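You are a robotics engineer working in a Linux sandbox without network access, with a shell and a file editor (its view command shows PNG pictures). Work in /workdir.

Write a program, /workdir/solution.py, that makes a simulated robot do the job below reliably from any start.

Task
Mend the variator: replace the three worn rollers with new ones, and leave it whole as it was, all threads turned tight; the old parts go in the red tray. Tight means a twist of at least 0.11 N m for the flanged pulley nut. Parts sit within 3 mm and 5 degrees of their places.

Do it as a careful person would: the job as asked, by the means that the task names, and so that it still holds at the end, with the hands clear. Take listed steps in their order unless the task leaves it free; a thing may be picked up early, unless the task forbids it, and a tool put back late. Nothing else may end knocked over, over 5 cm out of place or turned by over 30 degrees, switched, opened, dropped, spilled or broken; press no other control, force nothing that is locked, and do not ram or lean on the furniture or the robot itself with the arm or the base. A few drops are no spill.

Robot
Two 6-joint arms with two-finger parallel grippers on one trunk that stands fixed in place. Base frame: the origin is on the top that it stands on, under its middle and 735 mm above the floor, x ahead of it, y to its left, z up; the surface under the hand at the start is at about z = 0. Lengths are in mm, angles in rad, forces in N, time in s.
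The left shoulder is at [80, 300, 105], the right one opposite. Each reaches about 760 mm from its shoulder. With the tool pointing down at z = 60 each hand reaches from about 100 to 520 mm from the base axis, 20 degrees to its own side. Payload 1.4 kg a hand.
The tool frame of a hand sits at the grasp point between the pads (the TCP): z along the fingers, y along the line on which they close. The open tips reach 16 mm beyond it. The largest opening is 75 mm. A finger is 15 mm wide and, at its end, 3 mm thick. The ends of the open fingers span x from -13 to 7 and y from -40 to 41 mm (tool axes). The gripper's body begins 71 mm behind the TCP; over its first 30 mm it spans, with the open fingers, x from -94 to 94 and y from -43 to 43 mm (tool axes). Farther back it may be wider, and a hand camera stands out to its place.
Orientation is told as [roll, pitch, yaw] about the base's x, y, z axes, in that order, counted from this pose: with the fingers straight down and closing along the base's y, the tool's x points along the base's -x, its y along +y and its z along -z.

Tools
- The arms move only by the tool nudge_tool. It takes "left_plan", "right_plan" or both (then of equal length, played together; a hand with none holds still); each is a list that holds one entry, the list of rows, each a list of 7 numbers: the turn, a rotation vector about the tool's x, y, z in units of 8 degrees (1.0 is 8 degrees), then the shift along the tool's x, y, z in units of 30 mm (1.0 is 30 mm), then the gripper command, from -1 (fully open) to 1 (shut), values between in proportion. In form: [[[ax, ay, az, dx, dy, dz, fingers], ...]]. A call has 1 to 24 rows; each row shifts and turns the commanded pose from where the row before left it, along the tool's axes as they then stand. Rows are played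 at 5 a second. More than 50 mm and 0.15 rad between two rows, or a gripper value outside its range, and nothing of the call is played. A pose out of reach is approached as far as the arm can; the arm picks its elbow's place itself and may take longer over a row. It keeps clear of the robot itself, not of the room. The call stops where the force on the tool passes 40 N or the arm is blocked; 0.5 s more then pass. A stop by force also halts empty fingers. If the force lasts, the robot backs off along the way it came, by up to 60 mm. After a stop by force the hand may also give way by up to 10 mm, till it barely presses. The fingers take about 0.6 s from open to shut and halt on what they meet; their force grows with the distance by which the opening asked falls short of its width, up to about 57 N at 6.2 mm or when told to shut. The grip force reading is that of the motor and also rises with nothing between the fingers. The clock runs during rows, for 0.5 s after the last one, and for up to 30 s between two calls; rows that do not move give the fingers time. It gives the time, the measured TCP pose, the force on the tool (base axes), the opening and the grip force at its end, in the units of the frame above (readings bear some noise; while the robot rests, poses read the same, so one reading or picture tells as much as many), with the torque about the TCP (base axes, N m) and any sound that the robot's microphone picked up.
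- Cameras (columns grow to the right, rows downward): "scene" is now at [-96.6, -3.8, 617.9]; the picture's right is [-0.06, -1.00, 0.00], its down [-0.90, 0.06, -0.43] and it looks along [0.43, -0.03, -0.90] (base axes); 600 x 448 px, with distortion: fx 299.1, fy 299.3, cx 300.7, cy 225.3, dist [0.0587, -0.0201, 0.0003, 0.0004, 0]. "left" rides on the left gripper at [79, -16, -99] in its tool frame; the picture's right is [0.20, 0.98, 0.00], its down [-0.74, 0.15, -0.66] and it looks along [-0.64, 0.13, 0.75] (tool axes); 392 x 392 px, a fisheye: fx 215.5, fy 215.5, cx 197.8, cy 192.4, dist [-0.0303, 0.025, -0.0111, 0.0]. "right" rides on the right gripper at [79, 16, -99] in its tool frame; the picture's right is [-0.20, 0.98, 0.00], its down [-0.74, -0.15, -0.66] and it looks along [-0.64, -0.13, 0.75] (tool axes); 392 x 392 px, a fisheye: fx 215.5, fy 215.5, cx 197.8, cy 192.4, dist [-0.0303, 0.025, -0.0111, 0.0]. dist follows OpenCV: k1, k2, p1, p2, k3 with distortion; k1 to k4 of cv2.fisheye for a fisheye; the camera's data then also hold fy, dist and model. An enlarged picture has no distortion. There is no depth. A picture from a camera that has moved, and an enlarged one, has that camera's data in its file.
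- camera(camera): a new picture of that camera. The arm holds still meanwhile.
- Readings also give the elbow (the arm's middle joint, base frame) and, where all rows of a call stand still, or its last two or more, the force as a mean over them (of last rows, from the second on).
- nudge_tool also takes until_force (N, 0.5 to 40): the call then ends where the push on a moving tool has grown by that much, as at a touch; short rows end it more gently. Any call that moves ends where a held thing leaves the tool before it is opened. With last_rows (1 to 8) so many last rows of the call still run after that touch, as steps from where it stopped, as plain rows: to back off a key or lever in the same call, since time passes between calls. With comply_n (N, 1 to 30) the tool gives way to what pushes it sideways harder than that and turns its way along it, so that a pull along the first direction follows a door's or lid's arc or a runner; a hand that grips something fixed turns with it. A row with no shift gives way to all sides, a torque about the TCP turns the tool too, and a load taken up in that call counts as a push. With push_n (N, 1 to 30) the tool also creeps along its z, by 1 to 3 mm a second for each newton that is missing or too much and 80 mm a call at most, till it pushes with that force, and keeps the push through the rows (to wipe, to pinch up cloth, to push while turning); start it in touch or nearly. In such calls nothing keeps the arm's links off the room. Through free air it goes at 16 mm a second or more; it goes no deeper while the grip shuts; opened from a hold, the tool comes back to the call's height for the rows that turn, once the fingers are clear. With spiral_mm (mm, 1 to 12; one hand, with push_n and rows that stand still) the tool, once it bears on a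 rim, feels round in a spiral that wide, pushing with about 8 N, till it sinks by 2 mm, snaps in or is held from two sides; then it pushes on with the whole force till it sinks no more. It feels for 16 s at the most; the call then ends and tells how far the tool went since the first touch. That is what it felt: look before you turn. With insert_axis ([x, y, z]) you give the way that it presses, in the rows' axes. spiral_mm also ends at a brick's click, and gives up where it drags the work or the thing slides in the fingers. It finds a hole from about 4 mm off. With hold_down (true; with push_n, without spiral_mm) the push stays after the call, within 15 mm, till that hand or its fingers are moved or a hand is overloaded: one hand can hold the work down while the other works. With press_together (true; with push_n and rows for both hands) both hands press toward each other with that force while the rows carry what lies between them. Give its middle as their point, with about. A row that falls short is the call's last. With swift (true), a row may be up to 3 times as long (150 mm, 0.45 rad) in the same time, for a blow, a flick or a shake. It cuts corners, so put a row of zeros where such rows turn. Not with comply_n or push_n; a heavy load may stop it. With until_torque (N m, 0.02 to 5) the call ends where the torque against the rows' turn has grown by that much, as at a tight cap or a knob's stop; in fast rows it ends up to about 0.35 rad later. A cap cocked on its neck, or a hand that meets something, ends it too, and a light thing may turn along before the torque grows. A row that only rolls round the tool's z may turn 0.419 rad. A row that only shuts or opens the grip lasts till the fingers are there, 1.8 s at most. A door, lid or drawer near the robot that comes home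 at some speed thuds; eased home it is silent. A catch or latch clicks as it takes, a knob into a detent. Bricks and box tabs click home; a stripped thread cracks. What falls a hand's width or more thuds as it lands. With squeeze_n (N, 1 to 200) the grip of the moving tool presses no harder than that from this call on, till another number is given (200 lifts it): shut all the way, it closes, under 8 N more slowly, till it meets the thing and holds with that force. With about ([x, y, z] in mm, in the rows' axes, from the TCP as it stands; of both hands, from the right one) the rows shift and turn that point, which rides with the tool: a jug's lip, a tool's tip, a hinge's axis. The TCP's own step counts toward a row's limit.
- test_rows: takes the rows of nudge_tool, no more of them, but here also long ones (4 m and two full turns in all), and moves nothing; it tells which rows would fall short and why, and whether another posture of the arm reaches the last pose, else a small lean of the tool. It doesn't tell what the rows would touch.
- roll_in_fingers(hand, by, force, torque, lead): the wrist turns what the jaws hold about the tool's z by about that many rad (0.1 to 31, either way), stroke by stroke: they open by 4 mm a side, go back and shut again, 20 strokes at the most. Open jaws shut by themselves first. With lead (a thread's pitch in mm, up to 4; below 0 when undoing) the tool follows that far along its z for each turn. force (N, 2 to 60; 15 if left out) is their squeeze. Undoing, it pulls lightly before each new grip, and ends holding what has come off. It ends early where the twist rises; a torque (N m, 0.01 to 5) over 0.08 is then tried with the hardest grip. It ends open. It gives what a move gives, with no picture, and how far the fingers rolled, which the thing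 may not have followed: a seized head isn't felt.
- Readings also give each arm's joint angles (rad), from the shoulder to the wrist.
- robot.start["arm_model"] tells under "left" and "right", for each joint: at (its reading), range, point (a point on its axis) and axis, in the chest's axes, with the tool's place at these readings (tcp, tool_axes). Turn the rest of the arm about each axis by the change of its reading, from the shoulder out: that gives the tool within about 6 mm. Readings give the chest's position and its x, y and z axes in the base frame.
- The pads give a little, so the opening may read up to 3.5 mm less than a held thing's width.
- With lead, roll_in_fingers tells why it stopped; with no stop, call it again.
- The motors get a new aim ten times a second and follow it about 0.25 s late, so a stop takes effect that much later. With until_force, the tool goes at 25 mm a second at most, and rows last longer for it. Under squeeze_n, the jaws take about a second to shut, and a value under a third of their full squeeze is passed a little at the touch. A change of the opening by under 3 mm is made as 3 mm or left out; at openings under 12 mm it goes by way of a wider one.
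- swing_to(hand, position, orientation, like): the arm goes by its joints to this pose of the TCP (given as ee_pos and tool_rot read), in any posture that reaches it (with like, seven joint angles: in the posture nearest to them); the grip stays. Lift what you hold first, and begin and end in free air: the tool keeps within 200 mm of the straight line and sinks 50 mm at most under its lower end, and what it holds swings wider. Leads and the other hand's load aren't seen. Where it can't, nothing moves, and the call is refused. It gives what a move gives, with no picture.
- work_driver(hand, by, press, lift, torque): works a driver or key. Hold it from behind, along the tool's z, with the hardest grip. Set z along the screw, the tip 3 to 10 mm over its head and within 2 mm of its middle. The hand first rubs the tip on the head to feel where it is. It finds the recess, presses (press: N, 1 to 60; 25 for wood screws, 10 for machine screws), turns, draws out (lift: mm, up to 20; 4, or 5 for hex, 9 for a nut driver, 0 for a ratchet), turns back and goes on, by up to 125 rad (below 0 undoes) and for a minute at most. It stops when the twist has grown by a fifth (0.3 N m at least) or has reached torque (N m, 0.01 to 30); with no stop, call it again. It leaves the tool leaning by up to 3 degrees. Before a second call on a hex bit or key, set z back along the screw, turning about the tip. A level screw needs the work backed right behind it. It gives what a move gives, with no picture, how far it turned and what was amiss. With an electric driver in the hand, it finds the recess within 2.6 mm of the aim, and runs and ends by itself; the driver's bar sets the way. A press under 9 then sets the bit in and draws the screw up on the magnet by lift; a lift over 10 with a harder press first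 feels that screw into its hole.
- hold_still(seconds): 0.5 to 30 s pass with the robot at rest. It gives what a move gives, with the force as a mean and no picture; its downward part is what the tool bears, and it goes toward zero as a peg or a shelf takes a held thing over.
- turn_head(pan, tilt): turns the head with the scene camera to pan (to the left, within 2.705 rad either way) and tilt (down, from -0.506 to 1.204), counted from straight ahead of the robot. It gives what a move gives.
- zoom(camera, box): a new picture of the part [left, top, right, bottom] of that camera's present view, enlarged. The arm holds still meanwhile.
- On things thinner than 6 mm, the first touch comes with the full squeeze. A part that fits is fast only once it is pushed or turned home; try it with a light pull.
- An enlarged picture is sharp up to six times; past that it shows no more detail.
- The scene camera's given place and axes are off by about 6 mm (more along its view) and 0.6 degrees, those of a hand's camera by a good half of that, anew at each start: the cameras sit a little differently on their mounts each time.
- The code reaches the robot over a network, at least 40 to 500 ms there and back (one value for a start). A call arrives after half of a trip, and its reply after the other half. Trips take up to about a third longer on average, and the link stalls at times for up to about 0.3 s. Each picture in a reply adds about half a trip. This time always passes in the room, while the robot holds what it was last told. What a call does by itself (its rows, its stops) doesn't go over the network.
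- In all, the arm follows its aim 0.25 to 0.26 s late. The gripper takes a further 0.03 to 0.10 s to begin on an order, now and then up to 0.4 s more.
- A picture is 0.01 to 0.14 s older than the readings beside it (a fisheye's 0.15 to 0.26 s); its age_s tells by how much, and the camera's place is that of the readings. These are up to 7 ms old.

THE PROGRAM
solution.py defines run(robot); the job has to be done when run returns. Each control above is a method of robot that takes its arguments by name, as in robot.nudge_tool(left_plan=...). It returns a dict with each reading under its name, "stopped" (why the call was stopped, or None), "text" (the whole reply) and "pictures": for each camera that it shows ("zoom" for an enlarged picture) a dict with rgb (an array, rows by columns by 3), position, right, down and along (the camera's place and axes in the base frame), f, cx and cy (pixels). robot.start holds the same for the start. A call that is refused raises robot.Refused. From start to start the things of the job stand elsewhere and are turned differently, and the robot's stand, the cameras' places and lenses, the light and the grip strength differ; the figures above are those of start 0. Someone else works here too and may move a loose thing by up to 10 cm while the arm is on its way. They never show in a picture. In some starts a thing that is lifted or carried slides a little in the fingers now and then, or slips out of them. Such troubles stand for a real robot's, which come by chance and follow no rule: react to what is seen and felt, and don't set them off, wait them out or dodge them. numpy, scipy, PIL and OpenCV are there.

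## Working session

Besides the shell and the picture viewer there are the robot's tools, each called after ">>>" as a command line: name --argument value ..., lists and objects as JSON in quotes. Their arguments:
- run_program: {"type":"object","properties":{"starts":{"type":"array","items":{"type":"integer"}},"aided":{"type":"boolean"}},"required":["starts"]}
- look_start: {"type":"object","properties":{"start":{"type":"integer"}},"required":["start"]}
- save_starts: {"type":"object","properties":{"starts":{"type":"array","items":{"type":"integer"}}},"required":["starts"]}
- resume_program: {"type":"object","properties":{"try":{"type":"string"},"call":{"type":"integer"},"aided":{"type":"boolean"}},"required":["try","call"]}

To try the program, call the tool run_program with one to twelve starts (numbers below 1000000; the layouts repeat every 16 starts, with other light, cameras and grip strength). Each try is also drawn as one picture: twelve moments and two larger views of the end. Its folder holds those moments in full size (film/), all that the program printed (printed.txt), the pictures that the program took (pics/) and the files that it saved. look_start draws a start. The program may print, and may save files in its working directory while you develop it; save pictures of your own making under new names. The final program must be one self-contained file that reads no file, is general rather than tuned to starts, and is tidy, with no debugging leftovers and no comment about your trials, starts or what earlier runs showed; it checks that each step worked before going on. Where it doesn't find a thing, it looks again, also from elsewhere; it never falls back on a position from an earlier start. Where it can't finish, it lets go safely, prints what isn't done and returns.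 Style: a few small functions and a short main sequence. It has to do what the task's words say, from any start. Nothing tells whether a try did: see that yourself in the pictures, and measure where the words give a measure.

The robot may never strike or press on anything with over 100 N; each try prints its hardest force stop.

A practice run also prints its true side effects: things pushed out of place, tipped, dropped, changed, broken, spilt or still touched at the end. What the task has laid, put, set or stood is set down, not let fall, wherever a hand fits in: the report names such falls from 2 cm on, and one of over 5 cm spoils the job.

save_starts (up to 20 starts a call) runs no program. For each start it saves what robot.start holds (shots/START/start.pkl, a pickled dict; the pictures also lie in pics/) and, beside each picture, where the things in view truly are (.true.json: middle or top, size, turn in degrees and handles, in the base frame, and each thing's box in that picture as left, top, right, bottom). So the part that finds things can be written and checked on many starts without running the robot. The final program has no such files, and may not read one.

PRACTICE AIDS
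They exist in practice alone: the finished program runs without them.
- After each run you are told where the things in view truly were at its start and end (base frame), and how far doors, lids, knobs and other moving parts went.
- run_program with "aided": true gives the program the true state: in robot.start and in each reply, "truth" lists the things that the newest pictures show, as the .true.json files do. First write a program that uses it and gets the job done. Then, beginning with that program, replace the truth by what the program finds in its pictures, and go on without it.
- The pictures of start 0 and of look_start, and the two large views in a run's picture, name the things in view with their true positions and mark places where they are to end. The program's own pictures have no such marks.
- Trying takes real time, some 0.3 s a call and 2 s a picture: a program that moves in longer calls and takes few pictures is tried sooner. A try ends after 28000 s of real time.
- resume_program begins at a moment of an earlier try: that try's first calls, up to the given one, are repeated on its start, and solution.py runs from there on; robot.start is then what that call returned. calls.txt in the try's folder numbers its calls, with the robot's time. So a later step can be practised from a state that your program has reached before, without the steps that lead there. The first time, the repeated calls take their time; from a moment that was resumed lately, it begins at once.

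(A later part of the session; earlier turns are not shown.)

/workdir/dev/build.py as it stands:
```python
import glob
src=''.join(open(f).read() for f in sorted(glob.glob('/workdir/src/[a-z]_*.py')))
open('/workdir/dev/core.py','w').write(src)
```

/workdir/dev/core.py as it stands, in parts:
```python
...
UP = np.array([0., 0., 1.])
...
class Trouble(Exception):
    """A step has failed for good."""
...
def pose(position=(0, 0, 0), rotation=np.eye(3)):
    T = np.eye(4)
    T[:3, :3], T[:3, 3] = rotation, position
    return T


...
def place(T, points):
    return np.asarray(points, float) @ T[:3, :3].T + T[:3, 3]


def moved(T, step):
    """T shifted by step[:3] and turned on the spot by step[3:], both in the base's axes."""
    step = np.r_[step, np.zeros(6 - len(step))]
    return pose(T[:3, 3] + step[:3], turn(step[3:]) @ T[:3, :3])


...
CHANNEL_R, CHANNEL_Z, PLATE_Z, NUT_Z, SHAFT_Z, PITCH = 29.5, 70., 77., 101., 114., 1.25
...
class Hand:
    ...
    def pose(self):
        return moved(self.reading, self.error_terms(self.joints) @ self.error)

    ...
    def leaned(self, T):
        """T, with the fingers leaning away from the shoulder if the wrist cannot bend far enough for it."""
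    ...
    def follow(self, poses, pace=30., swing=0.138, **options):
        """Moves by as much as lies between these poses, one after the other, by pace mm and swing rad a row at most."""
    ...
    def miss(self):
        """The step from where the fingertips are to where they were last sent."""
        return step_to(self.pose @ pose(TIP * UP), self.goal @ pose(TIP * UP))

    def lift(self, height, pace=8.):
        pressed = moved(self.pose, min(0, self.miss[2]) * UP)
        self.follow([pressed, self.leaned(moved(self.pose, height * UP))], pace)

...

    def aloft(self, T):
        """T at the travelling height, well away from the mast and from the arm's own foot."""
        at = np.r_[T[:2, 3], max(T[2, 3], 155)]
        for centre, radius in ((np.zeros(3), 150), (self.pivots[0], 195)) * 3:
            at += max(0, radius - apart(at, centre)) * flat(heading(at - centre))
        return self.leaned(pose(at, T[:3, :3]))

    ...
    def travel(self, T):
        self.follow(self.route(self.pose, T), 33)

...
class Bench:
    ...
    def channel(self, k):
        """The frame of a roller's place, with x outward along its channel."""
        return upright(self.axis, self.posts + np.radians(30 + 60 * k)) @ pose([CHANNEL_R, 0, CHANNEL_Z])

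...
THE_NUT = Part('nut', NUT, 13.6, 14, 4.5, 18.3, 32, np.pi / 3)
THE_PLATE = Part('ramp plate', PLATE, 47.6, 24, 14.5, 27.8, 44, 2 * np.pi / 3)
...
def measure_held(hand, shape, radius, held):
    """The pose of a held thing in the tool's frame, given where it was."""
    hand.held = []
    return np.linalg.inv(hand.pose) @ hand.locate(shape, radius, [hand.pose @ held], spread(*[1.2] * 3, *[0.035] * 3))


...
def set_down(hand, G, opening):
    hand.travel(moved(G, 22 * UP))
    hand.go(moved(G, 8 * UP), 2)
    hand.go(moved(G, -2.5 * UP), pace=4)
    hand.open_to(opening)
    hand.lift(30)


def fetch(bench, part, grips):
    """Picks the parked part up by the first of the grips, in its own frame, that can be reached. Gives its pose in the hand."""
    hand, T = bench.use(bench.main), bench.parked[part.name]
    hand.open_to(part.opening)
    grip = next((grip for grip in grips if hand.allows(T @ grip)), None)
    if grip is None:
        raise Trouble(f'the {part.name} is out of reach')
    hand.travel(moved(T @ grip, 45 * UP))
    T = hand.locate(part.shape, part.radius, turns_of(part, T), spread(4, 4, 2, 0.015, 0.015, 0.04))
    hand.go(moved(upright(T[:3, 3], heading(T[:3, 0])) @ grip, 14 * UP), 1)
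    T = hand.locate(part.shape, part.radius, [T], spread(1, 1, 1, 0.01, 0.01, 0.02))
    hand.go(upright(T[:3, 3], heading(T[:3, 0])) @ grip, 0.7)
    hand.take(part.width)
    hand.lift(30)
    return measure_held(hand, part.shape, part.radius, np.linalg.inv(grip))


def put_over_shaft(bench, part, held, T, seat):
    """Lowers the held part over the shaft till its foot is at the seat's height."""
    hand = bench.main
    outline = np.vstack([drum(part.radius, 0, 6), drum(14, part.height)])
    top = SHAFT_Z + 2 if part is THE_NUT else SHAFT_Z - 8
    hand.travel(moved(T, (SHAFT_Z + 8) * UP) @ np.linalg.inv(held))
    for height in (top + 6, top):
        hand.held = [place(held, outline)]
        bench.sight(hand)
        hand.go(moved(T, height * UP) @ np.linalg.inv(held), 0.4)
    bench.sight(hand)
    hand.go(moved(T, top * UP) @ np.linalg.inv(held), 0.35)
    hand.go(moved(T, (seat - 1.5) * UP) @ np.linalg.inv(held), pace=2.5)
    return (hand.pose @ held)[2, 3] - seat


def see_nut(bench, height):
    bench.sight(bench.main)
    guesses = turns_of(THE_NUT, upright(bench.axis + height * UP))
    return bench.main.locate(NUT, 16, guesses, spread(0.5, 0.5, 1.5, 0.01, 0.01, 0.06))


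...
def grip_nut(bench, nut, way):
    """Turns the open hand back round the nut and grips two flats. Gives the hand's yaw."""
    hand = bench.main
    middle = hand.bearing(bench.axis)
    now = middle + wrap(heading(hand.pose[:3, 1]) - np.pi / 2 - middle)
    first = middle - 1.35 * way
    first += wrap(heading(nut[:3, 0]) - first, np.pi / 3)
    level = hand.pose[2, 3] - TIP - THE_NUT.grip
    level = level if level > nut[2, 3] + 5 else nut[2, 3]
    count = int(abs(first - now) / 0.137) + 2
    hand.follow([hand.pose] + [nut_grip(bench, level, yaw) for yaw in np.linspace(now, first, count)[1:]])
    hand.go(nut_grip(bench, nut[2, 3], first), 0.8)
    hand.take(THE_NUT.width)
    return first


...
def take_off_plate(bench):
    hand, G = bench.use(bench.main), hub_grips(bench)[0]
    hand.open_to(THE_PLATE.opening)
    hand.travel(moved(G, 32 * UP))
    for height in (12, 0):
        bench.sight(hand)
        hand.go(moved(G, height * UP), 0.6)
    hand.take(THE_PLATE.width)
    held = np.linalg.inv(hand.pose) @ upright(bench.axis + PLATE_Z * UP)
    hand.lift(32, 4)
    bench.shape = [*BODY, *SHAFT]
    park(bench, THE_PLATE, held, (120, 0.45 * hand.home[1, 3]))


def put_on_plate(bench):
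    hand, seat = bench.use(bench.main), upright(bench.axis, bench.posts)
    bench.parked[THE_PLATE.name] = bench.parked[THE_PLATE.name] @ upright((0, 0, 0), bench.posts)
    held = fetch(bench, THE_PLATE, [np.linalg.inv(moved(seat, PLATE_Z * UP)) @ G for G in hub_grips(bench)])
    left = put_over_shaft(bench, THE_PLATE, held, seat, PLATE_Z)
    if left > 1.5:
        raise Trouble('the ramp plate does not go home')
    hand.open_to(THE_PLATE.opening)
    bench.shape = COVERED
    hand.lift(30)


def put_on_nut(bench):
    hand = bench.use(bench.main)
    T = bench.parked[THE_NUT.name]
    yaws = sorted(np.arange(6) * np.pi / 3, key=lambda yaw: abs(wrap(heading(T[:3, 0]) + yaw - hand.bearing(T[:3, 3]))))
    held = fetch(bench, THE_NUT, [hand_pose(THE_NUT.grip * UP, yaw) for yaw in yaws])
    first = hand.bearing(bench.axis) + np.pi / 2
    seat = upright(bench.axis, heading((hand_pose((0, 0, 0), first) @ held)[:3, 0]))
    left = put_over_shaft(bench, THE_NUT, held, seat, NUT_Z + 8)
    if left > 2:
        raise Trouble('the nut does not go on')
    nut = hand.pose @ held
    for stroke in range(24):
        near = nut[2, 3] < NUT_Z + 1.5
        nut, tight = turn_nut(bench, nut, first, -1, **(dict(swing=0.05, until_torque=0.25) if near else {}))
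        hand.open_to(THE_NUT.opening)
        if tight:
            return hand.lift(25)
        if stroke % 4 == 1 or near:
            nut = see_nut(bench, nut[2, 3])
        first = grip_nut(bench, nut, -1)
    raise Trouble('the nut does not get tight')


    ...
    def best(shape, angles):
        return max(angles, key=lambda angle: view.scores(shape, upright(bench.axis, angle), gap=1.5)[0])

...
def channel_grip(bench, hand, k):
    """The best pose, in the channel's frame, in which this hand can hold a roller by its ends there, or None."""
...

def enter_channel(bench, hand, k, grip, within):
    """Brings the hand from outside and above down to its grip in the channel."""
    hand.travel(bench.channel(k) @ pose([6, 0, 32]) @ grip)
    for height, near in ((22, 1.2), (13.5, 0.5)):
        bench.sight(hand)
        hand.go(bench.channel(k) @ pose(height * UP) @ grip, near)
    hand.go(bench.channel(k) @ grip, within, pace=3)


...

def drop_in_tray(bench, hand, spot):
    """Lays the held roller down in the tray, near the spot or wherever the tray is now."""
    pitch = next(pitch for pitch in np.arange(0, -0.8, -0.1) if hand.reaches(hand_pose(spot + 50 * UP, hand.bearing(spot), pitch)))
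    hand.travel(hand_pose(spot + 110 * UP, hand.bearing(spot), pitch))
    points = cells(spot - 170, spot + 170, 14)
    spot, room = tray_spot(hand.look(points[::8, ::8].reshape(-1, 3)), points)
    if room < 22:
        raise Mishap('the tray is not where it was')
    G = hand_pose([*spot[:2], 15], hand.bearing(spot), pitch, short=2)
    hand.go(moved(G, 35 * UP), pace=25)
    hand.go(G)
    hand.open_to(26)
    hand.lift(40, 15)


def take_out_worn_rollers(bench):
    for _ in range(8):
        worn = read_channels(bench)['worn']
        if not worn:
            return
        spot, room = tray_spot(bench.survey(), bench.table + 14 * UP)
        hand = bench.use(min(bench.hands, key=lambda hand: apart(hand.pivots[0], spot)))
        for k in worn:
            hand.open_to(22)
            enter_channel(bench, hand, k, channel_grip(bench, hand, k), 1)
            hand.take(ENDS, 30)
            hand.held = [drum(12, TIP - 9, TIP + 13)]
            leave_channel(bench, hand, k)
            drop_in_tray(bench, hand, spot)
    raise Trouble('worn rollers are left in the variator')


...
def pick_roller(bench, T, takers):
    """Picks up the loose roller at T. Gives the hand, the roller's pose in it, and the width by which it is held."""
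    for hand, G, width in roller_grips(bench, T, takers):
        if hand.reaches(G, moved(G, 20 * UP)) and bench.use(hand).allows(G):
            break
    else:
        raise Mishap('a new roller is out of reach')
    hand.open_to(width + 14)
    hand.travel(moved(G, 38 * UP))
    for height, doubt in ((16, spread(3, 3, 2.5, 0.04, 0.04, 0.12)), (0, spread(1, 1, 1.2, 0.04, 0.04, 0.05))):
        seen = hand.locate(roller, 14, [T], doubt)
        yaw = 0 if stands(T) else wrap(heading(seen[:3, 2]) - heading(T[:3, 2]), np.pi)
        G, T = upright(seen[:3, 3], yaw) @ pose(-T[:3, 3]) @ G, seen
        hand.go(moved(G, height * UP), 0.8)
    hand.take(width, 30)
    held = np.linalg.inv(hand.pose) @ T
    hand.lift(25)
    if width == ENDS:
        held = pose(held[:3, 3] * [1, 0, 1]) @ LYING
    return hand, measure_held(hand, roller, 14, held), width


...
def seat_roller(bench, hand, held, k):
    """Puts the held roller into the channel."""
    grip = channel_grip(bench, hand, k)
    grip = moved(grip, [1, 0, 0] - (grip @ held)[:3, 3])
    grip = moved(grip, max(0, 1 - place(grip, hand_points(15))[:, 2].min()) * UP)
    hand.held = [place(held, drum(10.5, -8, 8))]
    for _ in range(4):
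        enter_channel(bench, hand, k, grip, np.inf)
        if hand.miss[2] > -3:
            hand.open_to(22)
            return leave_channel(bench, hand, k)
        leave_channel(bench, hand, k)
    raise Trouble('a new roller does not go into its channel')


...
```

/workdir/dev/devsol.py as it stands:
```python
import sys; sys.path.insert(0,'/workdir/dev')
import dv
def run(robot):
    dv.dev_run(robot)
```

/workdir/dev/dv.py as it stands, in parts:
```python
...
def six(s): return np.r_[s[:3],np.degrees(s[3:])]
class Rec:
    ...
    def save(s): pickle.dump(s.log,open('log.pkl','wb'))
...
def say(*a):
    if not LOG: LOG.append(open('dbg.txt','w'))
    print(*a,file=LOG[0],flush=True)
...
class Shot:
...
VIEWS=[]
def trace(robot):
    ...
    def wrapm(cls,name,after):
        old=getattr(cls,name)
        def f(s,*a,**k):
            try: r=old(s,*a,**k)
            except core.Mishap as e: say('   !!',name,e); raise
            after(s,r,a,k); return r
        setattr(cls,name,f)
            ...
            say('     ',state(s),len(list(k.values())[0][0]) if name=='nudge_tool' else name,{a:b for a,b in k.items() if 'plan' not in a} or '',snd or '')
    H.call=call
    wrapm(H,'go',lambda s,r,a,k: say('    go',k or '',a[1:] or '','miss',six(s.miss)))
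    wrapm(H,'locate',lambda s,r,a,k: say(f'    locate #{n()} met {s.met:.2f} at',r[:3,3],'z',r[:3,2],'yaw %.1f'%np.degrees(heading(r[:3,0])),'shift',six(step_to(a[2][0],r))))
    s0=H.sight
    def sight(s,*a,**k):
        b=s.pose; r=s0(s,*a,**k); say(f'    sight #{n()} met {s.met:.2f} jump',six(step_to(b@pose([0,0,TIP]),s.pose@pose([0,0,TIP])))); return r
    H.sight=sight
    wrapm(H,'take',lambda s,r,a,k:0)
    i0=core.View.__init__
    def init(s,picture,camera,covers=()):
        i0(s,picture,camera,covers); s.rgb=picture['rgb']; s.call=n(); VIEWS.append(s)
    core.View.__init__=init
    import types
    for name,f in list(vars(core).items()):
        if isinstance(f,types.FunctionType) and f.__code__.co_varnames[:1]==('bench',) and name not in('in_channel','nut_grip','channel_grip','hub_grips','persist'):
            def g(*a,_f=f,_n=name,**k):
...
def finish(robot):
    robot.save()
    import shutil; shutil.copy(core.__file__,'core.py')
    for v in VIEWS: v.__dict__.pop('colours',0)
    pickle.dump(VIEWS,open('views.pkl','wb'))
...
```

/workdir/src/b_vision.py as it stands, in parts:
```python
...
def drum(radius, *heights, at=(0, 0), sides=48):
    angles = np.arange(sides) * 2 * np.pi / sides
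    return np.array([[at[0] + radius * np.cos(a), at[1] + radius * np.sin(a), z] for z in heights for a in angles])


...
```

```bash
cd /workdir
cat > dev/ed.py <<'E'
import os; os.chdir('/workdir')
def sub(p,a,b,new):
    s=open(p).read(); i=s.index(a); j=s.index(b,i) if b else len(s); open(p,'w').write(s[:i]+new+s[j:])
def rep(p,a,b):
    s=open(p).read(); assert a in s,a; open(p,'w').write(s.replace(a,b))
A,B,C,D,E,F,G=sorted(__import__('glob').glob('src/[a-g]_*.py'))
E
cd dev; python3 - <<'E'
from ed import *
sub(C,'    def go(','    def aloft','''    def ease(self, start, T, *heights):
        """Creeps down the last bit to T, which the sticking joints follow best."""
        self.follow([start] + [moved(T, height * UP) for height in (*heights, 3, 2, 1.5, 1, 0.5, 0)], 8)

    def go(self, T, within=np.inf):
        """Comes down to T; till the fingertips are that near, it rises a little and comes again."""
        self.ease(self.pose, T)
        for _ in range(3):
            if np.linalg.norm(self.miss * [1, 1, 0.35, 8, 8, 25]) > within:
                self.ease(moved(self.pose, 0.25 * self.miss), T, 8, 8)

    def lower(self, T):
        """Goes slowly down to T, pressing a little if need be. Tells whether it got there."""
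        for _ in range(3):
            self.follow([self.pose, T], 1.5)
            if self.miss[2] > -1.5:
                break
        return self.miss[2] > -3

''')
rep(E,"    hand.go(moved(G, 8 * UP), 2)\n    hand.go(moved(G, -2.5 * UP), pace=4)\n","    hand.go(moved(G, 8 * UP))\n    hand.lower(moved(G, -1 * UP))\n")
sub(E,'def put_over_shaft','def see_nut','''def put_over_shaft(bench, part, held, seat, entry):
    """Lowers the held part over the shaft from the entry's height to its seat. Gives its pose in the hand."""
    hand = bench.main
    outline = np.vstack([drum(part.radius, 0, 6), drum(14, part.height)])
    hand.travel(moved(seat, (SHAFT_Z + 8 - seat[2, 3]) * UP) @ np.linalg.inv(held))
    for _ in range(5):
        held = measure_held(hand, part.shape, part.radius, held)
        hand.held = [place(held, outline)]
        for height, near in ((entry + 7, 1.5), (entry + 4, 0.7)):
            bench.sight(hand)
            hand.go(moved(seat, (height - seat[2, 3]) * UP) @ np.linalg.inv(held), near)
        if hand.lower(seat @ np.linalg.inv(held)):
            return held
        hand.lift(entry + 8 - (hand.pose @ held)[2, 3])
    raise Trouble(f'the {part.name} does not go over the shaft')


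''')
rep(E,'''    left = put_over_shaft(bench, THE_PLATE, held, seat, PLATE_Z)
    if left > 1.5:
        raise Trouble('the ramp plate does not go home')
''','''    put_over_shaft(bench, THE_PLATE, held, moved(seat, PLATE_Z * UP), SHAFT_Z - 10)
''')
rep(E,'''    left = put_over_shaft(bench, THE_NUT, held, seat, NUT_Z + 8)
    if left > 2:
        raise Trouble('the nut does not go on')
''','''    held = put_over_shaft(bench, THE_NUT, held, moved(seat, (NUT_Z + 8) * UP), SHAFT_Z)
''')
rep(E,"first), 0.8)","first), 1.2)")
rep(E,"hand.go(moved(G, height * UP), 0.6)","hand.go(moved(G, height * UP), 1.2)")
rep(E,"@ grip, 14 * UP), 1)","@ grip, 14 * UP), 2)")
rep(E,"@ grip, 0.7)","@ grip, 1)")
sub(F,'def enter_channel','def drop_in_tray','''def enter_channel(bench, hand, k, grip):
    """Brings the hand from outside and above down to its grip in the channel. Tells whether it got there."""
    hand.travel(bench.channel(k) @ pose([6, 0, 32]) @ grip)
    for height, near in ((22, 2), (14.5, 0.8)):
        bench.sight(hand)
        hand.go(bench.channel(k) @ pose(height * UP) @ grip, near)
    return hand.lower(bench.channel(k) @ grip)


def leave_channel(bench, hand, k):
    hand.lift(16, 6)
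    hand.follow([hand.pose, hand.leaned(moved(hand.pose, 16 * UP + 6 * bench.channel(k)[:3, 0]))], 8)


''')
rep(F,"    hand.go(moved(G, 35 * UP), pace=25)\n    hand.go(G)\n","    hand.follow([hand.pose, moved(G, 35 * UP)])\n    hand.go(G)\n")
rep(F,"channel_grip(bench, hand, k), 1)","channel_grip(bench, hand, k))")
rep(F,"hand.go(moved(G, height * UP), 0.8)","hand.go(moved(G, height * UP), 2 if height else 1.2)")
rep(F,'''        enter_channel(bench, hand, k, grip, np.inf)
        if hand.miss[2] > -3:
''','''        if enter_channel(bench, hand, k, grip):
''')
rep('dev/dv.py',"s.call=n(); VIEWS.append(s)","s.call=n(); VIEWS.append(s); [v.__dict__.pop('colours',0) for v in VIEWS[:-5]]")
rep('dev/dv.py',"    wrapm(H,'take',","    wrapm(H,'lower',lambda s,r,a,k: say('    lower',r,'miss',six(s.miss)))\n    wrapm(H,'take',")
rep('dev/dv.py',"    robot.save()\n","    robot.save(); say('cpu',_time.process_time())\n")
E
cd ..; python3 dev/build.py; cp dev/devsol.py solution.py
```

```text
(no output)
```

>>> run_program --starts '[1,2,5,13]' --aided true

```text
start 1: the program ran to its end; ended at 818 s after 390 calls; force stops 0; side effects: none; picture: runs/017_start1/film.png
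truly, at the start (base frame, mm): finned sheave middle [225.0, 30.0, 33.0], turned -90.0 degrees; sliding sheave middle [225.0, 30.0, 67.0], turned -90.0 degrees; green roller middle [152.0, 169.0, 20.0], turned 26.0 degrees; green roller middle [325.0, 66.0, 10.0], turned -89.0 degrees; green roller middle [107.0, 93.0, 10.0], turned 4.0 degrees; dark ramp plate middle [224.0, 30.0, 89.0], turned -90.0 degrees; flanged pulley nut middle [225.0, 30.0, 108.0], turned -90.0 degrees; red tray top [260.0, -143.0, 4.0], turned -87.0 degrees; new spark plug middle [310.0, 310.0, 39.0], turned -90.0 degrees; red plug boot middle [312.0, 360.0, 40.0], turned 0.0 degrees; tall head nut middle [320.0, 410.0, 32.0], turned -90.0 degrees; thick head washer middle [235.0, 310.0, 27.0], turned -90.0 degrees; tall head nut middle [275.0, 410.0, 32.0], turned -90.0 degrees; thick head washer middle [235.0, 360.0, 27.0], turned -90.0 degrees; tall head nut middle [320.0, 460.0, 32.0], turned -90.0 degrees; wooden peg board middle [250.0, 385.0, 15.0], turned -90.0 degrees
truly, at the end (base frame, mm): finned sheave middle [225.0, 30.0, 33.0], turned -90.0 degrees; sliding sheave middle [225.0, 30.0, 67.0], turned -90.0 degrees; green roller middle [251.0, 45.0, 70.0], turned -150.0 degrees; dark ramp plate middle [224.0, 30.0, 89.0], turned -90.0 degrees; flanged pulley nut middle [225.0, 30.0, 108.0], turned 62.0 degrees; worn roller middle [227.0, -123.0, 14.0], turned -133.0 degrees; worn roller middle [253.0, -146.0, 14.0], turned 39.0 degrees; worn roller middle [300.0, -165.0, 14.0], turned 30.0 degrees; red tray top [260.0, -143.0, 4.0], turned -87.0 degrees; new spark plug middle [310.0, 310.0, 39.0], turned -90.0 degrees; red plug boot middle [312.0, 360.0, 40.0], turned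 0.0 degrees; tall head nut middle [320.0, 410.0, 32.0], turned -90.0 degrees; thick head washer middle [235.0, 310.0, 27.0], turned -90.0 degrees; tall head nut middle [275.0, 410.0, 32.0], turned -90.0 degrees; thick head washer middle [235.0, 360.0, 27.0], turned -90.0 degrees; tall head nut middle [320.0, 460.0, 32.0], turned -90.0 degrees
The variator is mended.

start 2: the program ran to its end; ended at 997 s after 412 calls; force stops 0; side effects: none; picture: runs/017_start2/film.png
truly, at the start (base frame, mm): finned sheave middle [275.0, -20.0, 33.0], turned -90.0 degrees; sliding sheave middle [275.0, -20.0, 67.0], turned -90.0 degrees; green roller middle [358.0, 122.0, 20.0], turned -140.0 degrees; green roller middle [121.0, 27.0, 10.0], turned -85.0 degrees; green roller middle [422.0, 55.0, 10.0], turned -131.0 degrees; dark ramp plate middle [274.0, -20.0, 89.0], turned -90.0 degrees; flanged pulley nut middle [275.0, -20.0, 108.0], turned -90.0 degrees; red tray top [245.0, -203.0, 4.0], turned -118.0 degrees; red plug boot middle [362.0, 310.0, 40.0], turned 0.0 degrees; new spark plug middle [360.0, 260.0, 39.0], turned -90.0 degrees; tall head nut middle [370.0, 360.0, 32.0], turned -90.0 degrees; tall head nut middle [325.0, 360.0, 32.0], turned -90.0 degrees; thick head washer middle [285.0, 310.0, 27.0], turned -90.0 degrees; tall head nut middle [370.0, 410.0, 32.0], turned -90.0 degrees; thick head washer middle [285.0, 260.0, 27.0], turned -90.0 degrees; wooden peg board middle [300.0, 335.0, 15.0], turned -90.0 degrees
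truly, at the end (base frame, mm): finned sheave middle [275.0, -20.0, 33.0], turned -90.0 degrees; sliding sheave middle [275.0, -19.0, 67.0], turned -91.0 degrees; green roller middle [249.0, -4.0, 70.0], turned -31.0 degrees; green roller middle [302.0, -5.0, 70.0], turned -151.0 degrees; dark ramp plate middle [275.0, -20.0, 89.0], turned -92.0 degrees; flanged pulley nut middle [275.0, -20.0, 108.0], turned 53.0 degrees; worn roller middle [230.0, -163.0, 14.0], turned -140.0 degrees; worn roller middle [238.0, -202.0, 14.0], turned 30.0 degrees; worn roller middle [265.0, -238.0, 14.0], turned 16.0 degrees; red tray top [245.0, -203.0, 4.0], turned -118.0 degrees; red plug boot middle [362.0, 310.0, 40.0], turned 0.0 degrees; new spark plug middle [360.0, 260.0, 39.0], turned -90.0 degrees; tall head nut middle [370.0, 360.0, 32.0], turned -90.0 degrees; tall head nut middle [325.0, 360.0, 32.0], turned -90.0 degrees; tall head nut middle [370.0, 410.0, 32.0], turned -90.0 degrees; thick head washer middle [285.0, 310.0, 27.0], turned -90.0 degrees
The variator is mended.

start 5: the program ran to its end; ended at 905 s after 421 calls; force stops 0; side effects: none; picture: runs/017_start5/film.png
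truly, at the start (base frame, mm): finned sheave middle [275.0, -20.0, 33.0], turned -90.0 degrees; sliding sheave middle [275.0, -20.0, 67.0], turned -90.0 degrees; green roller middle [354.0, -117.0, 10.0], turned 31.0 degrees; green roller middle [149.0, 170.0, 20.0], turned -71.0 degrees; green roller middle [318.0, 163.0, 10.0], turned 162.0 degrees; dark ramp plate middle [274.0, -20.0, 89.0], turned -90.0 degrees; flanged pulley nut middle [275.0, -20.0, 108.0], turned -90.0 degrees; red tray top [294.0, -213.0, 4.0], turned -89.0 degrees; red plug boot middle [362.0, 310.0, 40.0], turned 0.0 degrees; new spark plug middle [360.0, 260.0, 39.0], turned -90.0 degrees; tall head nut middle [370.0, 360.0, 32.0], turned -90.0 degrees; tall head nut middle [325.0, 360.0, 32.0], turned -90.0 degrees; tall head nut middle [370.0, 410.0, 32.0], turned -90.0 degrees; thick head washer middle [285.0, 310.0, 27.0], turned -90.0 degrees; thick head washer middle [285.0, 260.0, 27.0], turned -90.0 degrees; wooden peg board middle [300.0, 335.0, 15.0], turned -90.0 degrees
truly, at the end (base frame, mm): finned sheave middle [275.0, -20.0, 33.0], turned -90.0 degrees; sliding sheave middle [275.0, -20.0, 67.0], turned -90.0 degrees; green roller middle [275.0, -50.0, 70.0], turned 90.0 degrees; dark ramp plate middle [275.0, -20.0, 89.0], turned -90.0 degrees; flanged pulley nut middle [275.0, -20.0, 108.0], turned 113.0 degrees; worn roller middle [321.0, -245.0, 14.0], turned -168.0 degrees; worn roller middle [257.0, -191.0, 14.0], turned 33.0 degrees; worn roller middle [283.0, -218.0, 14.0], turned 20.0 degrees; red tray top [294.0, -213.0, 4.0], turned -89.0 degrees; red plug boot middle [362.0, 310.0, 40.0], turned 0.0 degrees; new spark plug middle [360.0, 260.0,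 39.0], turned -90.0 degrees; tall head nut middle [370.0, 360.0, 32.0], turned -90.0 degrees; tall head nut middle [325.0, 360.0, 32.0], turned -90.0 degrees; tall head nut middle [370.0, 410.0, 32.0], turned -90.0 degrees; thick head washer middle [285.0, 310.0, 27.0], turned -90.0 degrees; thick head washer middle [285.0, 260.0, 27.0], turned -90.0 degrees
Trying again: the right fingers shut to 0.0 mm, not 18.3.
The variator is mended.

start 13: the program ran to its end; ended at 1028 s after 446 calls; force stops 0; side effects: none; picture: runs/017_start13/film.png
truly, at the start (base frame, mm): finned sheave middle [275.0, 30.0, 33.0], turned -90.0 degrees; sliding sheave middle [275.0, 30.0, 67.0], turned -90.0 degrees; green roller middle [281.0, 158.0, 20.0], turned 106.0 degrees; green roller middle [405.0, 227.0, 10.0], turned -110.0 degrees; green roller middle [380.0, -47.0, 10.0], turned -133.0 degrees; dark ramp plate middle [274.0, 30.0, 89.0], turned -90.0 degrees; flanged pulley nut middle [275.0, 30.0, 108.0], turned -90.0 degrees; red tray top [297.0, -148.0, 4.0], turned -87.0 degrees; new spark plug middle [360.0, 310.0, 39.0], turned -90.0 degrees; red plug boot middle [362.0, 360.0, 40.0], turned 0.0 degrees; thick head washer middle [285.0, 310.0, 27.0], turned -90.0 degrees; tall head nut middle [370.0, 410.0, 32.0], turned -90.0 degrees; thick head washer middle [285.0, 360.0, 27.0], turned -90.0 degrees; tall head nut middle [325.0, 410.0, 32.0], turned -90.0 degrees; wooden peg board middle [300.0, 385.0, 15.0], turned -90.0 degrees; thick head washer middle [285.0, 410.0, 27.0], turned -90.0 degrees
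truly, at the end (base frame, mm): finned sheave middle [275.0, 30.0, 33.0], turned -90.0 degrees; sliding sheave middle [276.0, 30.0, 67.0], turned -90.0 degrees; green roller middle [276.0, -1.0, 70.0], turned 90.0 degrees; green roller middle [251.0, 44.0, 70.0], turned -31.0 degrees; dark ramp plate middle [274.0, 30.0, 89.0], turned -90.0 degrees; flanged pulley nut middle [275.0, 30.0, 108.0], turned -17.0 degrees; worn roller middle [259.0, -128.0, 14.0], turned -141.0 degrees; worn roller middle [284.0, -152.0, 14.0], turned 33.0 degrees; worn roller middle [325.0, -172.0, 14.0], turned 25.0 degrees; red tray top [297.0, -148.0, 4.0], turned -87.0 degrees; new spark plug middle [360.0, 310.0, 39.0], turned -90.0 degrees; red plug boot middle [362.0, 360.0, 40.0], turned 0.0 degrees; thick head washer middle [285.0, 310.0, 27.0], turned -90.0 degrees; tall head nut middle [370.0, 410.0, 32.0], turned -90.0 degrees; thick head washer middle [285.0, 360.0, 27.0], turned -90.0 degrees; tall head nut middle [325.0, 410.0, 32.0], turned -90.0 degrees
Trying again: the left camera does not show the part where it should be.
Trying again: the left camera does not show the part where it should be.
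The variator is mended.
```

```bash
cd /workdir; cp dev/core.py dev/v1_solution.py
for s in 1 2 5 13; do tail -1 runs/017_start$s/dbg.txt; done; sed -n '/put_on_plate/,$p' runs/017_start1/dbg.txt | cut -c1-210 | awk '/put_on_nut/{n=1} {if(n&&/grip_nut/)g++; if(g<2||g>10)print}' | head -170
```

```text
cpu 30.456118963
cpu 29.354956861
cpu 30.153491524
cpu 31.658023459
> put_on_plate #262
> fetch #262
      #263 t529 l tip[398.3 295.2  94.3] rpy[-0.4  1.  -0.3] F[2. 0. 1.] Tz0.0 w44.2  1  
      #265 t534 l tip[ 110.  -109.8   62.1] rpy[  0.2  -0.2 -83.1] F[ 1. -2.  0.] Tz0.01 w44.2  23  
    locate #266 met 0.82 at [ 106.92 -108.42    0.74] z [ 0.01 -0.    1.  ] yaw -162.9 shift [-1.08 -0.42  0.74  0.03  0.44 61.73]
      #267 t538 l tip[ 107.2 -108.4   28.9] rpy[  0.3   0.2 -81.7] F[ 0. -1.  1.] Tz-0.02 w44.2  10  
    go  (2,) miss [-0.25  0.01  0.3  -0.27  0.22  0.17]
    locate #268 met 0.72 at [ 106.22 -108.35    0.86] z [ 0.01 -0.    1.  ] yaw -162.8 shift [-0.7   0.07  0.12  0.11  0.13  0.14]
      #269 t540 l tip[ 106.3 -107.4   13.8] rpy[  0.3  -0.1 -81.2] F[ 0. -2.  1.] Tz-0.01 w44.2  8  
      #270 t543 l tip[ 106.  -109.    16.6] rpy[  0.3  -0.3 -81.5] F[-0. -1.  0.] Tz0.02 w44.2  10  
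    go  (1,) miss [ 0.19  0.69 -1.29  0.21  0.31  0.09]
      #271 t544 l tip[ 106.  -108.7   16.5] rpy[  0.3  -0.1 -81.5] F[1. 1. 1.] Tz-0.02 w27.4  1 {'squeeze_n': 40} 
      #272 t546 l tip[ 106.4 -108.3   44.8] rpy[  0.3   0.3 -81.5] F[ 0.  1. -3.] Tz-0.05 w27.2  5  
    locate #273 met 0.78 at [ 106.09 -107.04   29.42] z [ 0.02 -0.02  1.  ] yaw -161.8 shift [-0.36  1.16 -0.87  0.66  1.23  1.08]
  fetch = [ 1.2  -0.19 31.37] z [-0.01  0.02 -1.  ]
> put_over_shaft #273
      #274 t551 l tip[224.4  25.5 136. ] rpy[ 1.6 -1.  19.7] F[ 1. -2. -0.] Tz-0.05 w27.2  22  
    locate #275 met 0.68 at [223.63  25.53 120.3 ] z [ 0.   -0.02  1.  ] yaw -59.5 shift [ 0.19  0.1  -0.3   0.66  0.05  1.09]
    sight #276 met 0.97 jump [-0.73 -0.4  -0.29  0.07  0.1  -0.1 ]
      #277 t554 l tip[224.5  26.2 127.1] rpy[ 0.7 -0.8 19.2] F[ 1. -3.  0.] Tz0.01 w27.2  7  
    go  (1.5,) miss [-0.32 -0.36 -0.37 -0.24  0.11 -0.41]
    sight #278 met 0.97 jump [ 0.04  0.07  0.02  0.04 -0.02 -0.  ]
      #279 t556 l tip[224.2  25.7 124.2] rpy[ 0.7 -0.9 18.7] F[ 1. -2. -1.] Tz0.08 w27.2  7  
    go  (0.7,) miss [ 0.02  0.14 -0.54 -0.27  0.21  0.1 ]
      #280 t561 l tip[224.4  26.2  93.7] rpy[ 0.5 -0.9 18.6] F[ 1. -2. -1.] Tz0.04 w27.2  23  
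    lower True miss [-0.24 -0.36 -0.98 -0.12  0.19  0.19]
  put_over_shaft = [ 0.99 -0.17 31.68] z [-0.01  0.01 -1.  ]
      #281 t562 l tip[224.2  26.5  93.5] rpy[ 0.4 -1.  19. ] F[ 1. -2.  0.] Tz0.03 w44.2  1  
      #282 t564 l tip[225.   26.8 125.8] rpy[ 0.3 -1.  19. ] F[-1.  0. -2.] Tz0.01 w44.2  5  
> put_on_nut #282
> fetch #282
      #283 t565 l tip[225.1  26.4 126. ] rpy[ 0.2 -1.  19. ] F[-0.  0. -2.] Tz-0.01 w32.3  1  
      #285 t569 l tip[348.7 237.8  49.4] rpy[  0.9  -1.6 -13. ] F[-0.  0.  1.] Tz0.01 w32.3  16  
    locate #286 met 0.70 at [350.68 236.05  -2.37] z [-0.01 -0.01  1.  ] yaw -11.4 shift [ 2.68 -3.95 -2.37 -0.65  0.61 31.37]
      #287 t572 l tip[350.3 236.8  15.8] rpy[  0.    0.3 -11.4] F[1. 0. 1.] Tz-0.04 w32.3  10  
    go  (2,) miss [ 0.37 -0.75  0.36 -0.06 -0.27  0.02]
    locate #288 met 0.71 at [350.35 236.31  -2.11] z [-0.01 -0.01  1.  ] yaw -11.4 shift [-0.33  0.27  0.26 -0.14  0.07 -0.05]
      #289 t574 l tip[349.7 235.8   1.3] rpy[ -0.1  -0.5 -11.2] F[ 1. -0.  0.] Tz0.06 w32.3  8  
    go  (1,) miss [ 0.61  0.48  1.13  0.21  0.51 -0.19]
      #290 t575 l tip[349.7 235.3   1.6] rpy[ -0.1  -0.5 -11.3] F[1. 0. 2.] Tz-0.02 w18.4  1 {'squeeze_n': 40} 
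      #291 t577 l tip[348.5 235.7  30.2] rpy[ -0.1  -0.6 -11.2] F[-1.  0. -1.] Tz-0.01 w18.4  5  
    locate #292 met 0.42 at [349.08 235.76  26.69] z [-0.01 -0.    1.  ] yaw -11.1 shift [ 0.5   0.06  0.96  0.43 -0.06  0.07]
  fetch = [-0.49  0.16 19.55] z [-0.   -0.01 -1.  ]
> put_over_shaft #292
      #293 t582 l tip[223.1  25.4 126.7] rpy[-0.6 -0.2 30.6] F[ 1. -1.  1.] Tz0.0 w18.4  19  
    locate #294 met 0.60 at [223.73  25.83 121.65] z [-0.05 -0.03  1.  ] yaw 29.9 shift [ 0.24  0.02 -1.55  1.75 -2.61 -0.81]
    sight #295 met 0.95 jump [ 0.56  0.38  0.28  0.01 -0.06  0.1 ]
      #296 t584 l tip[223.9  25.3 126.5] rpy[-1.   2.8 31.6] F[ 1. -2.  2.] Tz0.0 w18.4  7  
    go  (1.5,) miss [-0.82 -0.01 -0.36  0.16  0.52 -0.08]
    sight #297 met 0.97 jump [-1.13 -0.32 -0.18  0.1   0.02 -0.13]
      #298 t586 l tip[223.1  25.2 124.2] rpy[-0.9  2.7 31.5] F[ 1. -1.  1.] Tz0.03 w18.4  7  
    go  (0.7,) miss [-0.04  0.08 -1.09  0.06  0.49  0.06]
      #299 t589 l tip[223.5  25.2 115.9] rpy[-0.8  2.7 31.9] F[ 0. -1.  1.] Tz0.0 w18.4  8  
      #300 t590 l tip[223.1  25.6 113.2] rpy[-0.8  2.8 31.5] F[ 2. -1.  3.] Tz-0.04 w18.4  3  
    lower True miss [-0.04 -0.36  0.95  0.05  0.4   0.1 ]
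  put_over_shaft = [-0.71  0.07 21.1 ] z [ 0.05 -0.01 -1.  ]
> turn_nut #300
      #301 t595 l tip[222.6  24.1 112.7] rpy[   0.9   -3.5 -148.2] F[ 1. -2.  4.] Tz0.03 w18.4  24  
      #302 t596 l tip[222.1  25.6 111.1] rpy[   0.6   -3.6 -148.4] F[-0. -1.  1.] Tz0.01 w32.4  1  
> grip_nut #302
      #303 t602 l tip[225.3  25.5 110.8] rpy[ 0.  -0.3 31.7] F[ 1. -2.  2.] Tz-0.03 w32.4  24  
      #304 t602 l tip[225.4  25.6 110.7] rpy[ 0.  -0.3 31.7] F[ 1. -2.  1.] Tz-0.04 w32.4  1  
      #305 t604 l tip[222.9  25.6 112.5] rpy[ 0.2 -0.5 32.1] F[ 1. -1.  1.] Tz-0.05 w32.4  7  
    go  (1.2,) miss [ 0.5  -0.1  -0.59 -0.45  0.27 -0.17]
      #306 t606 l tip[223.4  25.7 112.4] rpy[ 0.2 -0.5 32.1] F[ 0. -1. -1.] Tz-0.03 w18.4  1 {'squeeze_n': 40} 
> grip_nut #336
      #337 t682 l tip[223.5  24.8 107.8] rpy[ 0.2 -0.3 31. ] F[ 2. -2.  0.] Tz0.0 w32.4  24  
      #338 t684 l tip[222.5  26.2 109.2] rpy[ 0.6 -0.3 31.2] F[-0. -2.  2.] Tz-0.03 w32.4  7  
      #339 t686 l tip[223.8  25.6 111.3] rpy[-0.1 -0.3 31.6] F[ 1. -1.  0.] Tz0.02 w32.4  9  
    go  (1.2,) miss [-0.4  -0.08 -2.34 -0.07  0.32 -0.16]
      #340 t688 l tip[223.7  25.7 111. ] rpy[-0.1 -0.3 31.5] F[ 1. -1.  1.] Tz-0.02 w18.4  1 {'squeeze_n': 40} 
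  grip_nut = 0.55
> turn_nut #340
      #341 t694 l tip[223.7  24.7 110.8] rpy[  -0.1    0.1 -148.7] F[-0. -2.  3.] Tz0.07 w18.4  24  
      #342 t694 l tip[223.7  24.7 110.9] rpy[  -0.2    0.1 -148.7] F[ 1. -1.  2.] Tz0.06 w18.4  1  
      #343 t695 l tip[223.6  25.  109.3] rpy[  -0.1    0.1 -148.7] F[ 0. -2.  1.] Tz0.04 w32.4  1  
> grip_nut #343
      #344 t701 l tip[224.   25.1 107.1] rpy[ 0.2 -0.3 30.6] F[ 1. -2.  0.] Tz-0.02 w32.4  24  
      #345 t703 l tip[222.8  26.4 108.9] rpy[ 0.4 -0.4 31.3] F[ 1. -2.  1.] Tz-0.02 w32.4  7  
    go  (1.2,) miss [ 0.66 -0.88 -0.53 -0.57  0.14 -0.01]
      #346 t704 l tip[223.4  25.9 108.5] rpy[ 0.3 -0.3 31.4] F[ 0. -0. -0.] Tz0.0 w18.4  1 {'squeeze_n': 40} 
  grip_nut = 0.55
> turn_nut #346
      #347 t710 l tip[223.2  24.9 108.7] rpy[  -0.3   -0.  -148.4] F[ 1. -1.  1.] Tz0.05 w18.4  24  
      #348 t711 l tip[223.2  25.1 108.7] rpy[  -0.4   -0.1 -148.9] F[ 2. -1.  1.] Tz0.03 w32.4  1  
> grip_nut #348
      #349 t716 l tip[223.7  25.6 107.1] rpy[ 0.2 -0.2 31.4] F[ 1. -2.  0.] Tz-0.02 w32.4  24  
      #350 t718 l tip[222.6  25.7 108.1] rpy[-0.1 -0.2 31.7] F[ 1. -2.  1.] Tz0.0 w32.4  7  
    go  (1.2,) miss [ 0.83 -0.21 -0.36 -0.01  0.23 -0.04]
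      #351 t720 l tip[223.3  25.7 108. ] rpy[-0.1 -0.3 31.7] F[ 0. -1. -1.] Tz0.0 w18.4  1 {'squeeze_n': 40} 
  grip_nut = 0.55
> turn_nut #351
      #352 t726 l tip[223.4  24.7 108.4] rpy[   0.1   -0.1 -148.9] F[ 1. -3.  2.] Tz0.05 w18.4  24  
      #353 t727 l tip[223.5  24.7 108.4] rpy[   0.1    0.  -148.9] F[ 1. -2.  2.] Tz0.03 w18.4  1  
      #354 t728 l tip[223.4  24.8 108.2] rpy[   0.1   -0.1 -148.9] F[ 1. -1.  0.] Tz0.02 w32.4  1  
> grip_nut #354
      #355 t733 l tip[223.1  25.9 106.6] rpy[ 0.1 -0.3 30.4] F[ 2. -2.  1.] Tz-0.02 w32.4  24  
      #356 t735 l tip[223.1  26.2 107.3] rpy[ 0.1 -0.4 31.4] F[ 0. -2. -0.] Tz-0.01 w32.4  7  
    go  (1.2,) miss [ 0.32 -0.73 -0.21 -0.27  0.32 -0.28]
      #357 t736 l tip[223.6  26.  107.3] rpy[ 0.  -0.3 31.6] F[ 0. -0.  0.] Tz-0.04 w18.4  1 {'squeeze_n': 40} 
  grip_nut = 0.54
> turn_nut #357
      #358 t742 l tip[223.2  24.9 107.1] rpy[   0.2    0.1 -148.6] F[ 0. -1.  2.] Tz0.05 w18.4  24  
      #359 t743 l tip[223.3  24.9 107.1] rpy[   0.2    0.1 -148.7] F[ 0. -2.  1.] Tz-0.01 w32.4  1  
> see_nut #359
    sight #360 met 0.97 jump [ 0.75  0.68 -0.34  0.12  0.03  0.15]
    locate #361 met 0.64 at [223.41  25.17 102.02] z [0.01 0.01 1.  ] yaw -28.1 shift [-0.02 -0.36  0.04 -0.36  0.68  1.86]
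  see_nut = [223.41  25.17 102.02] z [0.01 0.01 1.  ]
> grip_nut #361
      #362 t749 l tip[222.7  25.6 105.7] rpy[-0.1 -0.1 31.3] F[ 2. -2.  1.] Tz0.0 w32.4  24  
      #363 t751 l tip[223.9  25.2 107.1] rpy[-0.1 -0.2 32.1] F[-0. -1.  1.] Tz-0.01 w32.4  7  
    go  (1.2,) miss [-0.43  0.3  -0.62 -0.01  0.25 -0.21]
      #364 t752 l tip[223.6  25.6 107.2] rpy[-0.  -0.2 32.1] F[ 1. -2.  1.] Tz-0.05 w18.4  1 {'squeeze_n': 40} 
  grip_nut = 0.56
> turn_nut #364
      #365 t757 l tip[222.2  26.1 106.6] rpy[ -0.2   0.8 -27.7] F[0. 0. 0.] Tz0.08 w18.4  24 {'until_torque': 0.25} 
      #366 t763 l tip[222.9  25.9 106.9] rpy[ -0.3   0.5 -87.9] F[ 0. -1.  0.] Tz0.04 w18.4  24 {'until_torque': 0.25} 
      #367 t768 l tip[223.6  25.  106.8] rpy[   0.     0.1 -148.3] F[ 0. -2.  2.] Tz0.07 w18.4  24 {'until_torque': 0.25} 
      #368 t769 l tip[223.6  25.  106.7] rpy[   0.     0.1 -148.3] F[-0. -1.  2.] Tz0.07 w18.4  1 {'until_torque': 0.25} 
      #369 t770 l tip[223.7  24.9 106.8] rpy[  -0.     0.1 -148.7] F[ 0. -1.  0.] Tz0.03 w32.4  1  
> see_nut #369
    sight #370 met 0.97 jump [ 0.58  0.61 -0.06  0.08  0.05  0.13]
    locate #371 met 0.64 at [223.37  25.13 101.28] z [0.01 0.01 1.  ] yaw -27.9 shift [-0.07 -0.39 -0.12 -0.44  0.66  2.11]
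  see_nut = [223.37  25.13 101.28] z [0.01 0.01 1.  ]
> grip_nut #371
      #372 t776 l tip[222.8  23.9 104.2] rpy[ 0.1 -0.1 31.6] F[ 2. -2.  0.] Tz0.03 w32.4  24  
      #373 t777 l tip[222.8  23.9 104.2] rpy[ 0.1 -0.1 31.6] F[ 1. -2.  1.] Tz0.03 w32.4  1  
      #374 t779 l tip[223.4  25.7 106.6] rpy[-0.  -0.2 32.3] F[ 0. -1.  0.] Tz0.01 w32.4  7  
    go  (1.2,) miss [ 0.08 -0.22 -0.85 -0.08  0.16 -0.15]
      #375 t780 l tip[223.2  25.8 106.6] rpy[-0.1 -0.1 32.2] F[-1. -0. -1.] Tz0.03 w18.4  1 {'squeeze_n': 40} 
  grip_nut = 0.56
> turn_nut #375
      #376 t786 l tip[221.7  26.5 106.1] rpy[ -0.2   0.8 -27.8] F[-1.  1.  1.] Tz0.0 w18.3  24 {'until_torque': 0.25} 
      #377 t791 l tip[223.   26.5 106.2] rpy[ -0.4   0.1 -88.2] F[ 2. -4.  3.] Tz0.03 w18.3  24 {'until_torque': 0.25} 
      #378 t798 l tip[224.1  25.2 106.6] rpy[   0.1   -0.1 -147.6] F[ 2. -3.  2.] Tz0.19 w18.3  24 {'until_torque': 0.25} 
      #379 t799 l tip[224.   25.2 106.6] rpy[   0.1   -0.1 -147.6] F[ 1. -2.  1.] Tz0.23 w18.3  1 {'until_torque': 0.25} 
      #380 t800 l tip[224.1  24.5 106.4] rpy[   0.2   -0.1 -148.8] F[ 2. -2.  0.] Tz0.03 w32.3  1  
> see_nut #380
    sight #381 met 0.98 jump [ 0.94  0.75 -0.21  0.08  0.04  0.18]
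    locate #382 met 0.64 at [223.35  25.2  100.71] z [0.01 0.01 1.  ] yaw -26.4 shift [-0.09 -0.32  0.05 -0.29  0.69  3.56]
  see_nut = [223.35  25.2  100.71] z [0.01 0.01 1.  ]
> grip_nut #382
      #383 t806 l tip[221.3  24.7 104.5] rpy[ 0.3 -0.  32.8] F[-1. -1.  0.] Tz-0.03 w32.3  24  
      #384 t806 l tip[221.8  24.9 104.4] rpy[ 0.3 -0.3 32.9] F[ 2. -2.  1.] Tz-0.01 w32.3  1  
      #385 t808 l tip[223.3  25.9 106.1] rpy[ 0.2 -0.2 33.6] F[ 2. -2. -0.] Tz-0.01 w32.3  7  
    go  (1.2,) miss [ 0.11 -0.33 -0.85 -0.28  0.1  -0.07]
      #386 t810 l tip[223.7  25.7 106.1] rpy[ 0.1 -0.2 33.6] F[ 1. -1.  1.] Tz-0.03 w18.3  1 {'squeeze_n': 40} 
  grip_nut = 0.59
> turn_nut #386
      #387 t811 l tip[222.7  25.4 106.1] rpy[ 0.4 -0.1 30.2] F[ 1. -0.  0.] Tz-0.02 w18.3 stopped in row 3 (left hand): the torque grew by the amount asked; the commanded pose is now the measured one 24 {'until
      #388 t812 l tip[222.8  25.5 106.1] rpy[ 0.4  0.  30.1] F[-1. -0. -0.] Tz-0.02 w32.3  1  
      #389 t814 l tip[222.3  26.  133. ] rpy[ 0.3 -0.1 30.1] F[-1.  1. -2.] Tz-0.05 w32.3  5  
      #390 t818 l tip[399.2 295.4  93.2] rpy[0.1 0.9 0.1] F[4. 0. 1.] Tz0.0 w32.3  18  
cpu 30.456118963
```

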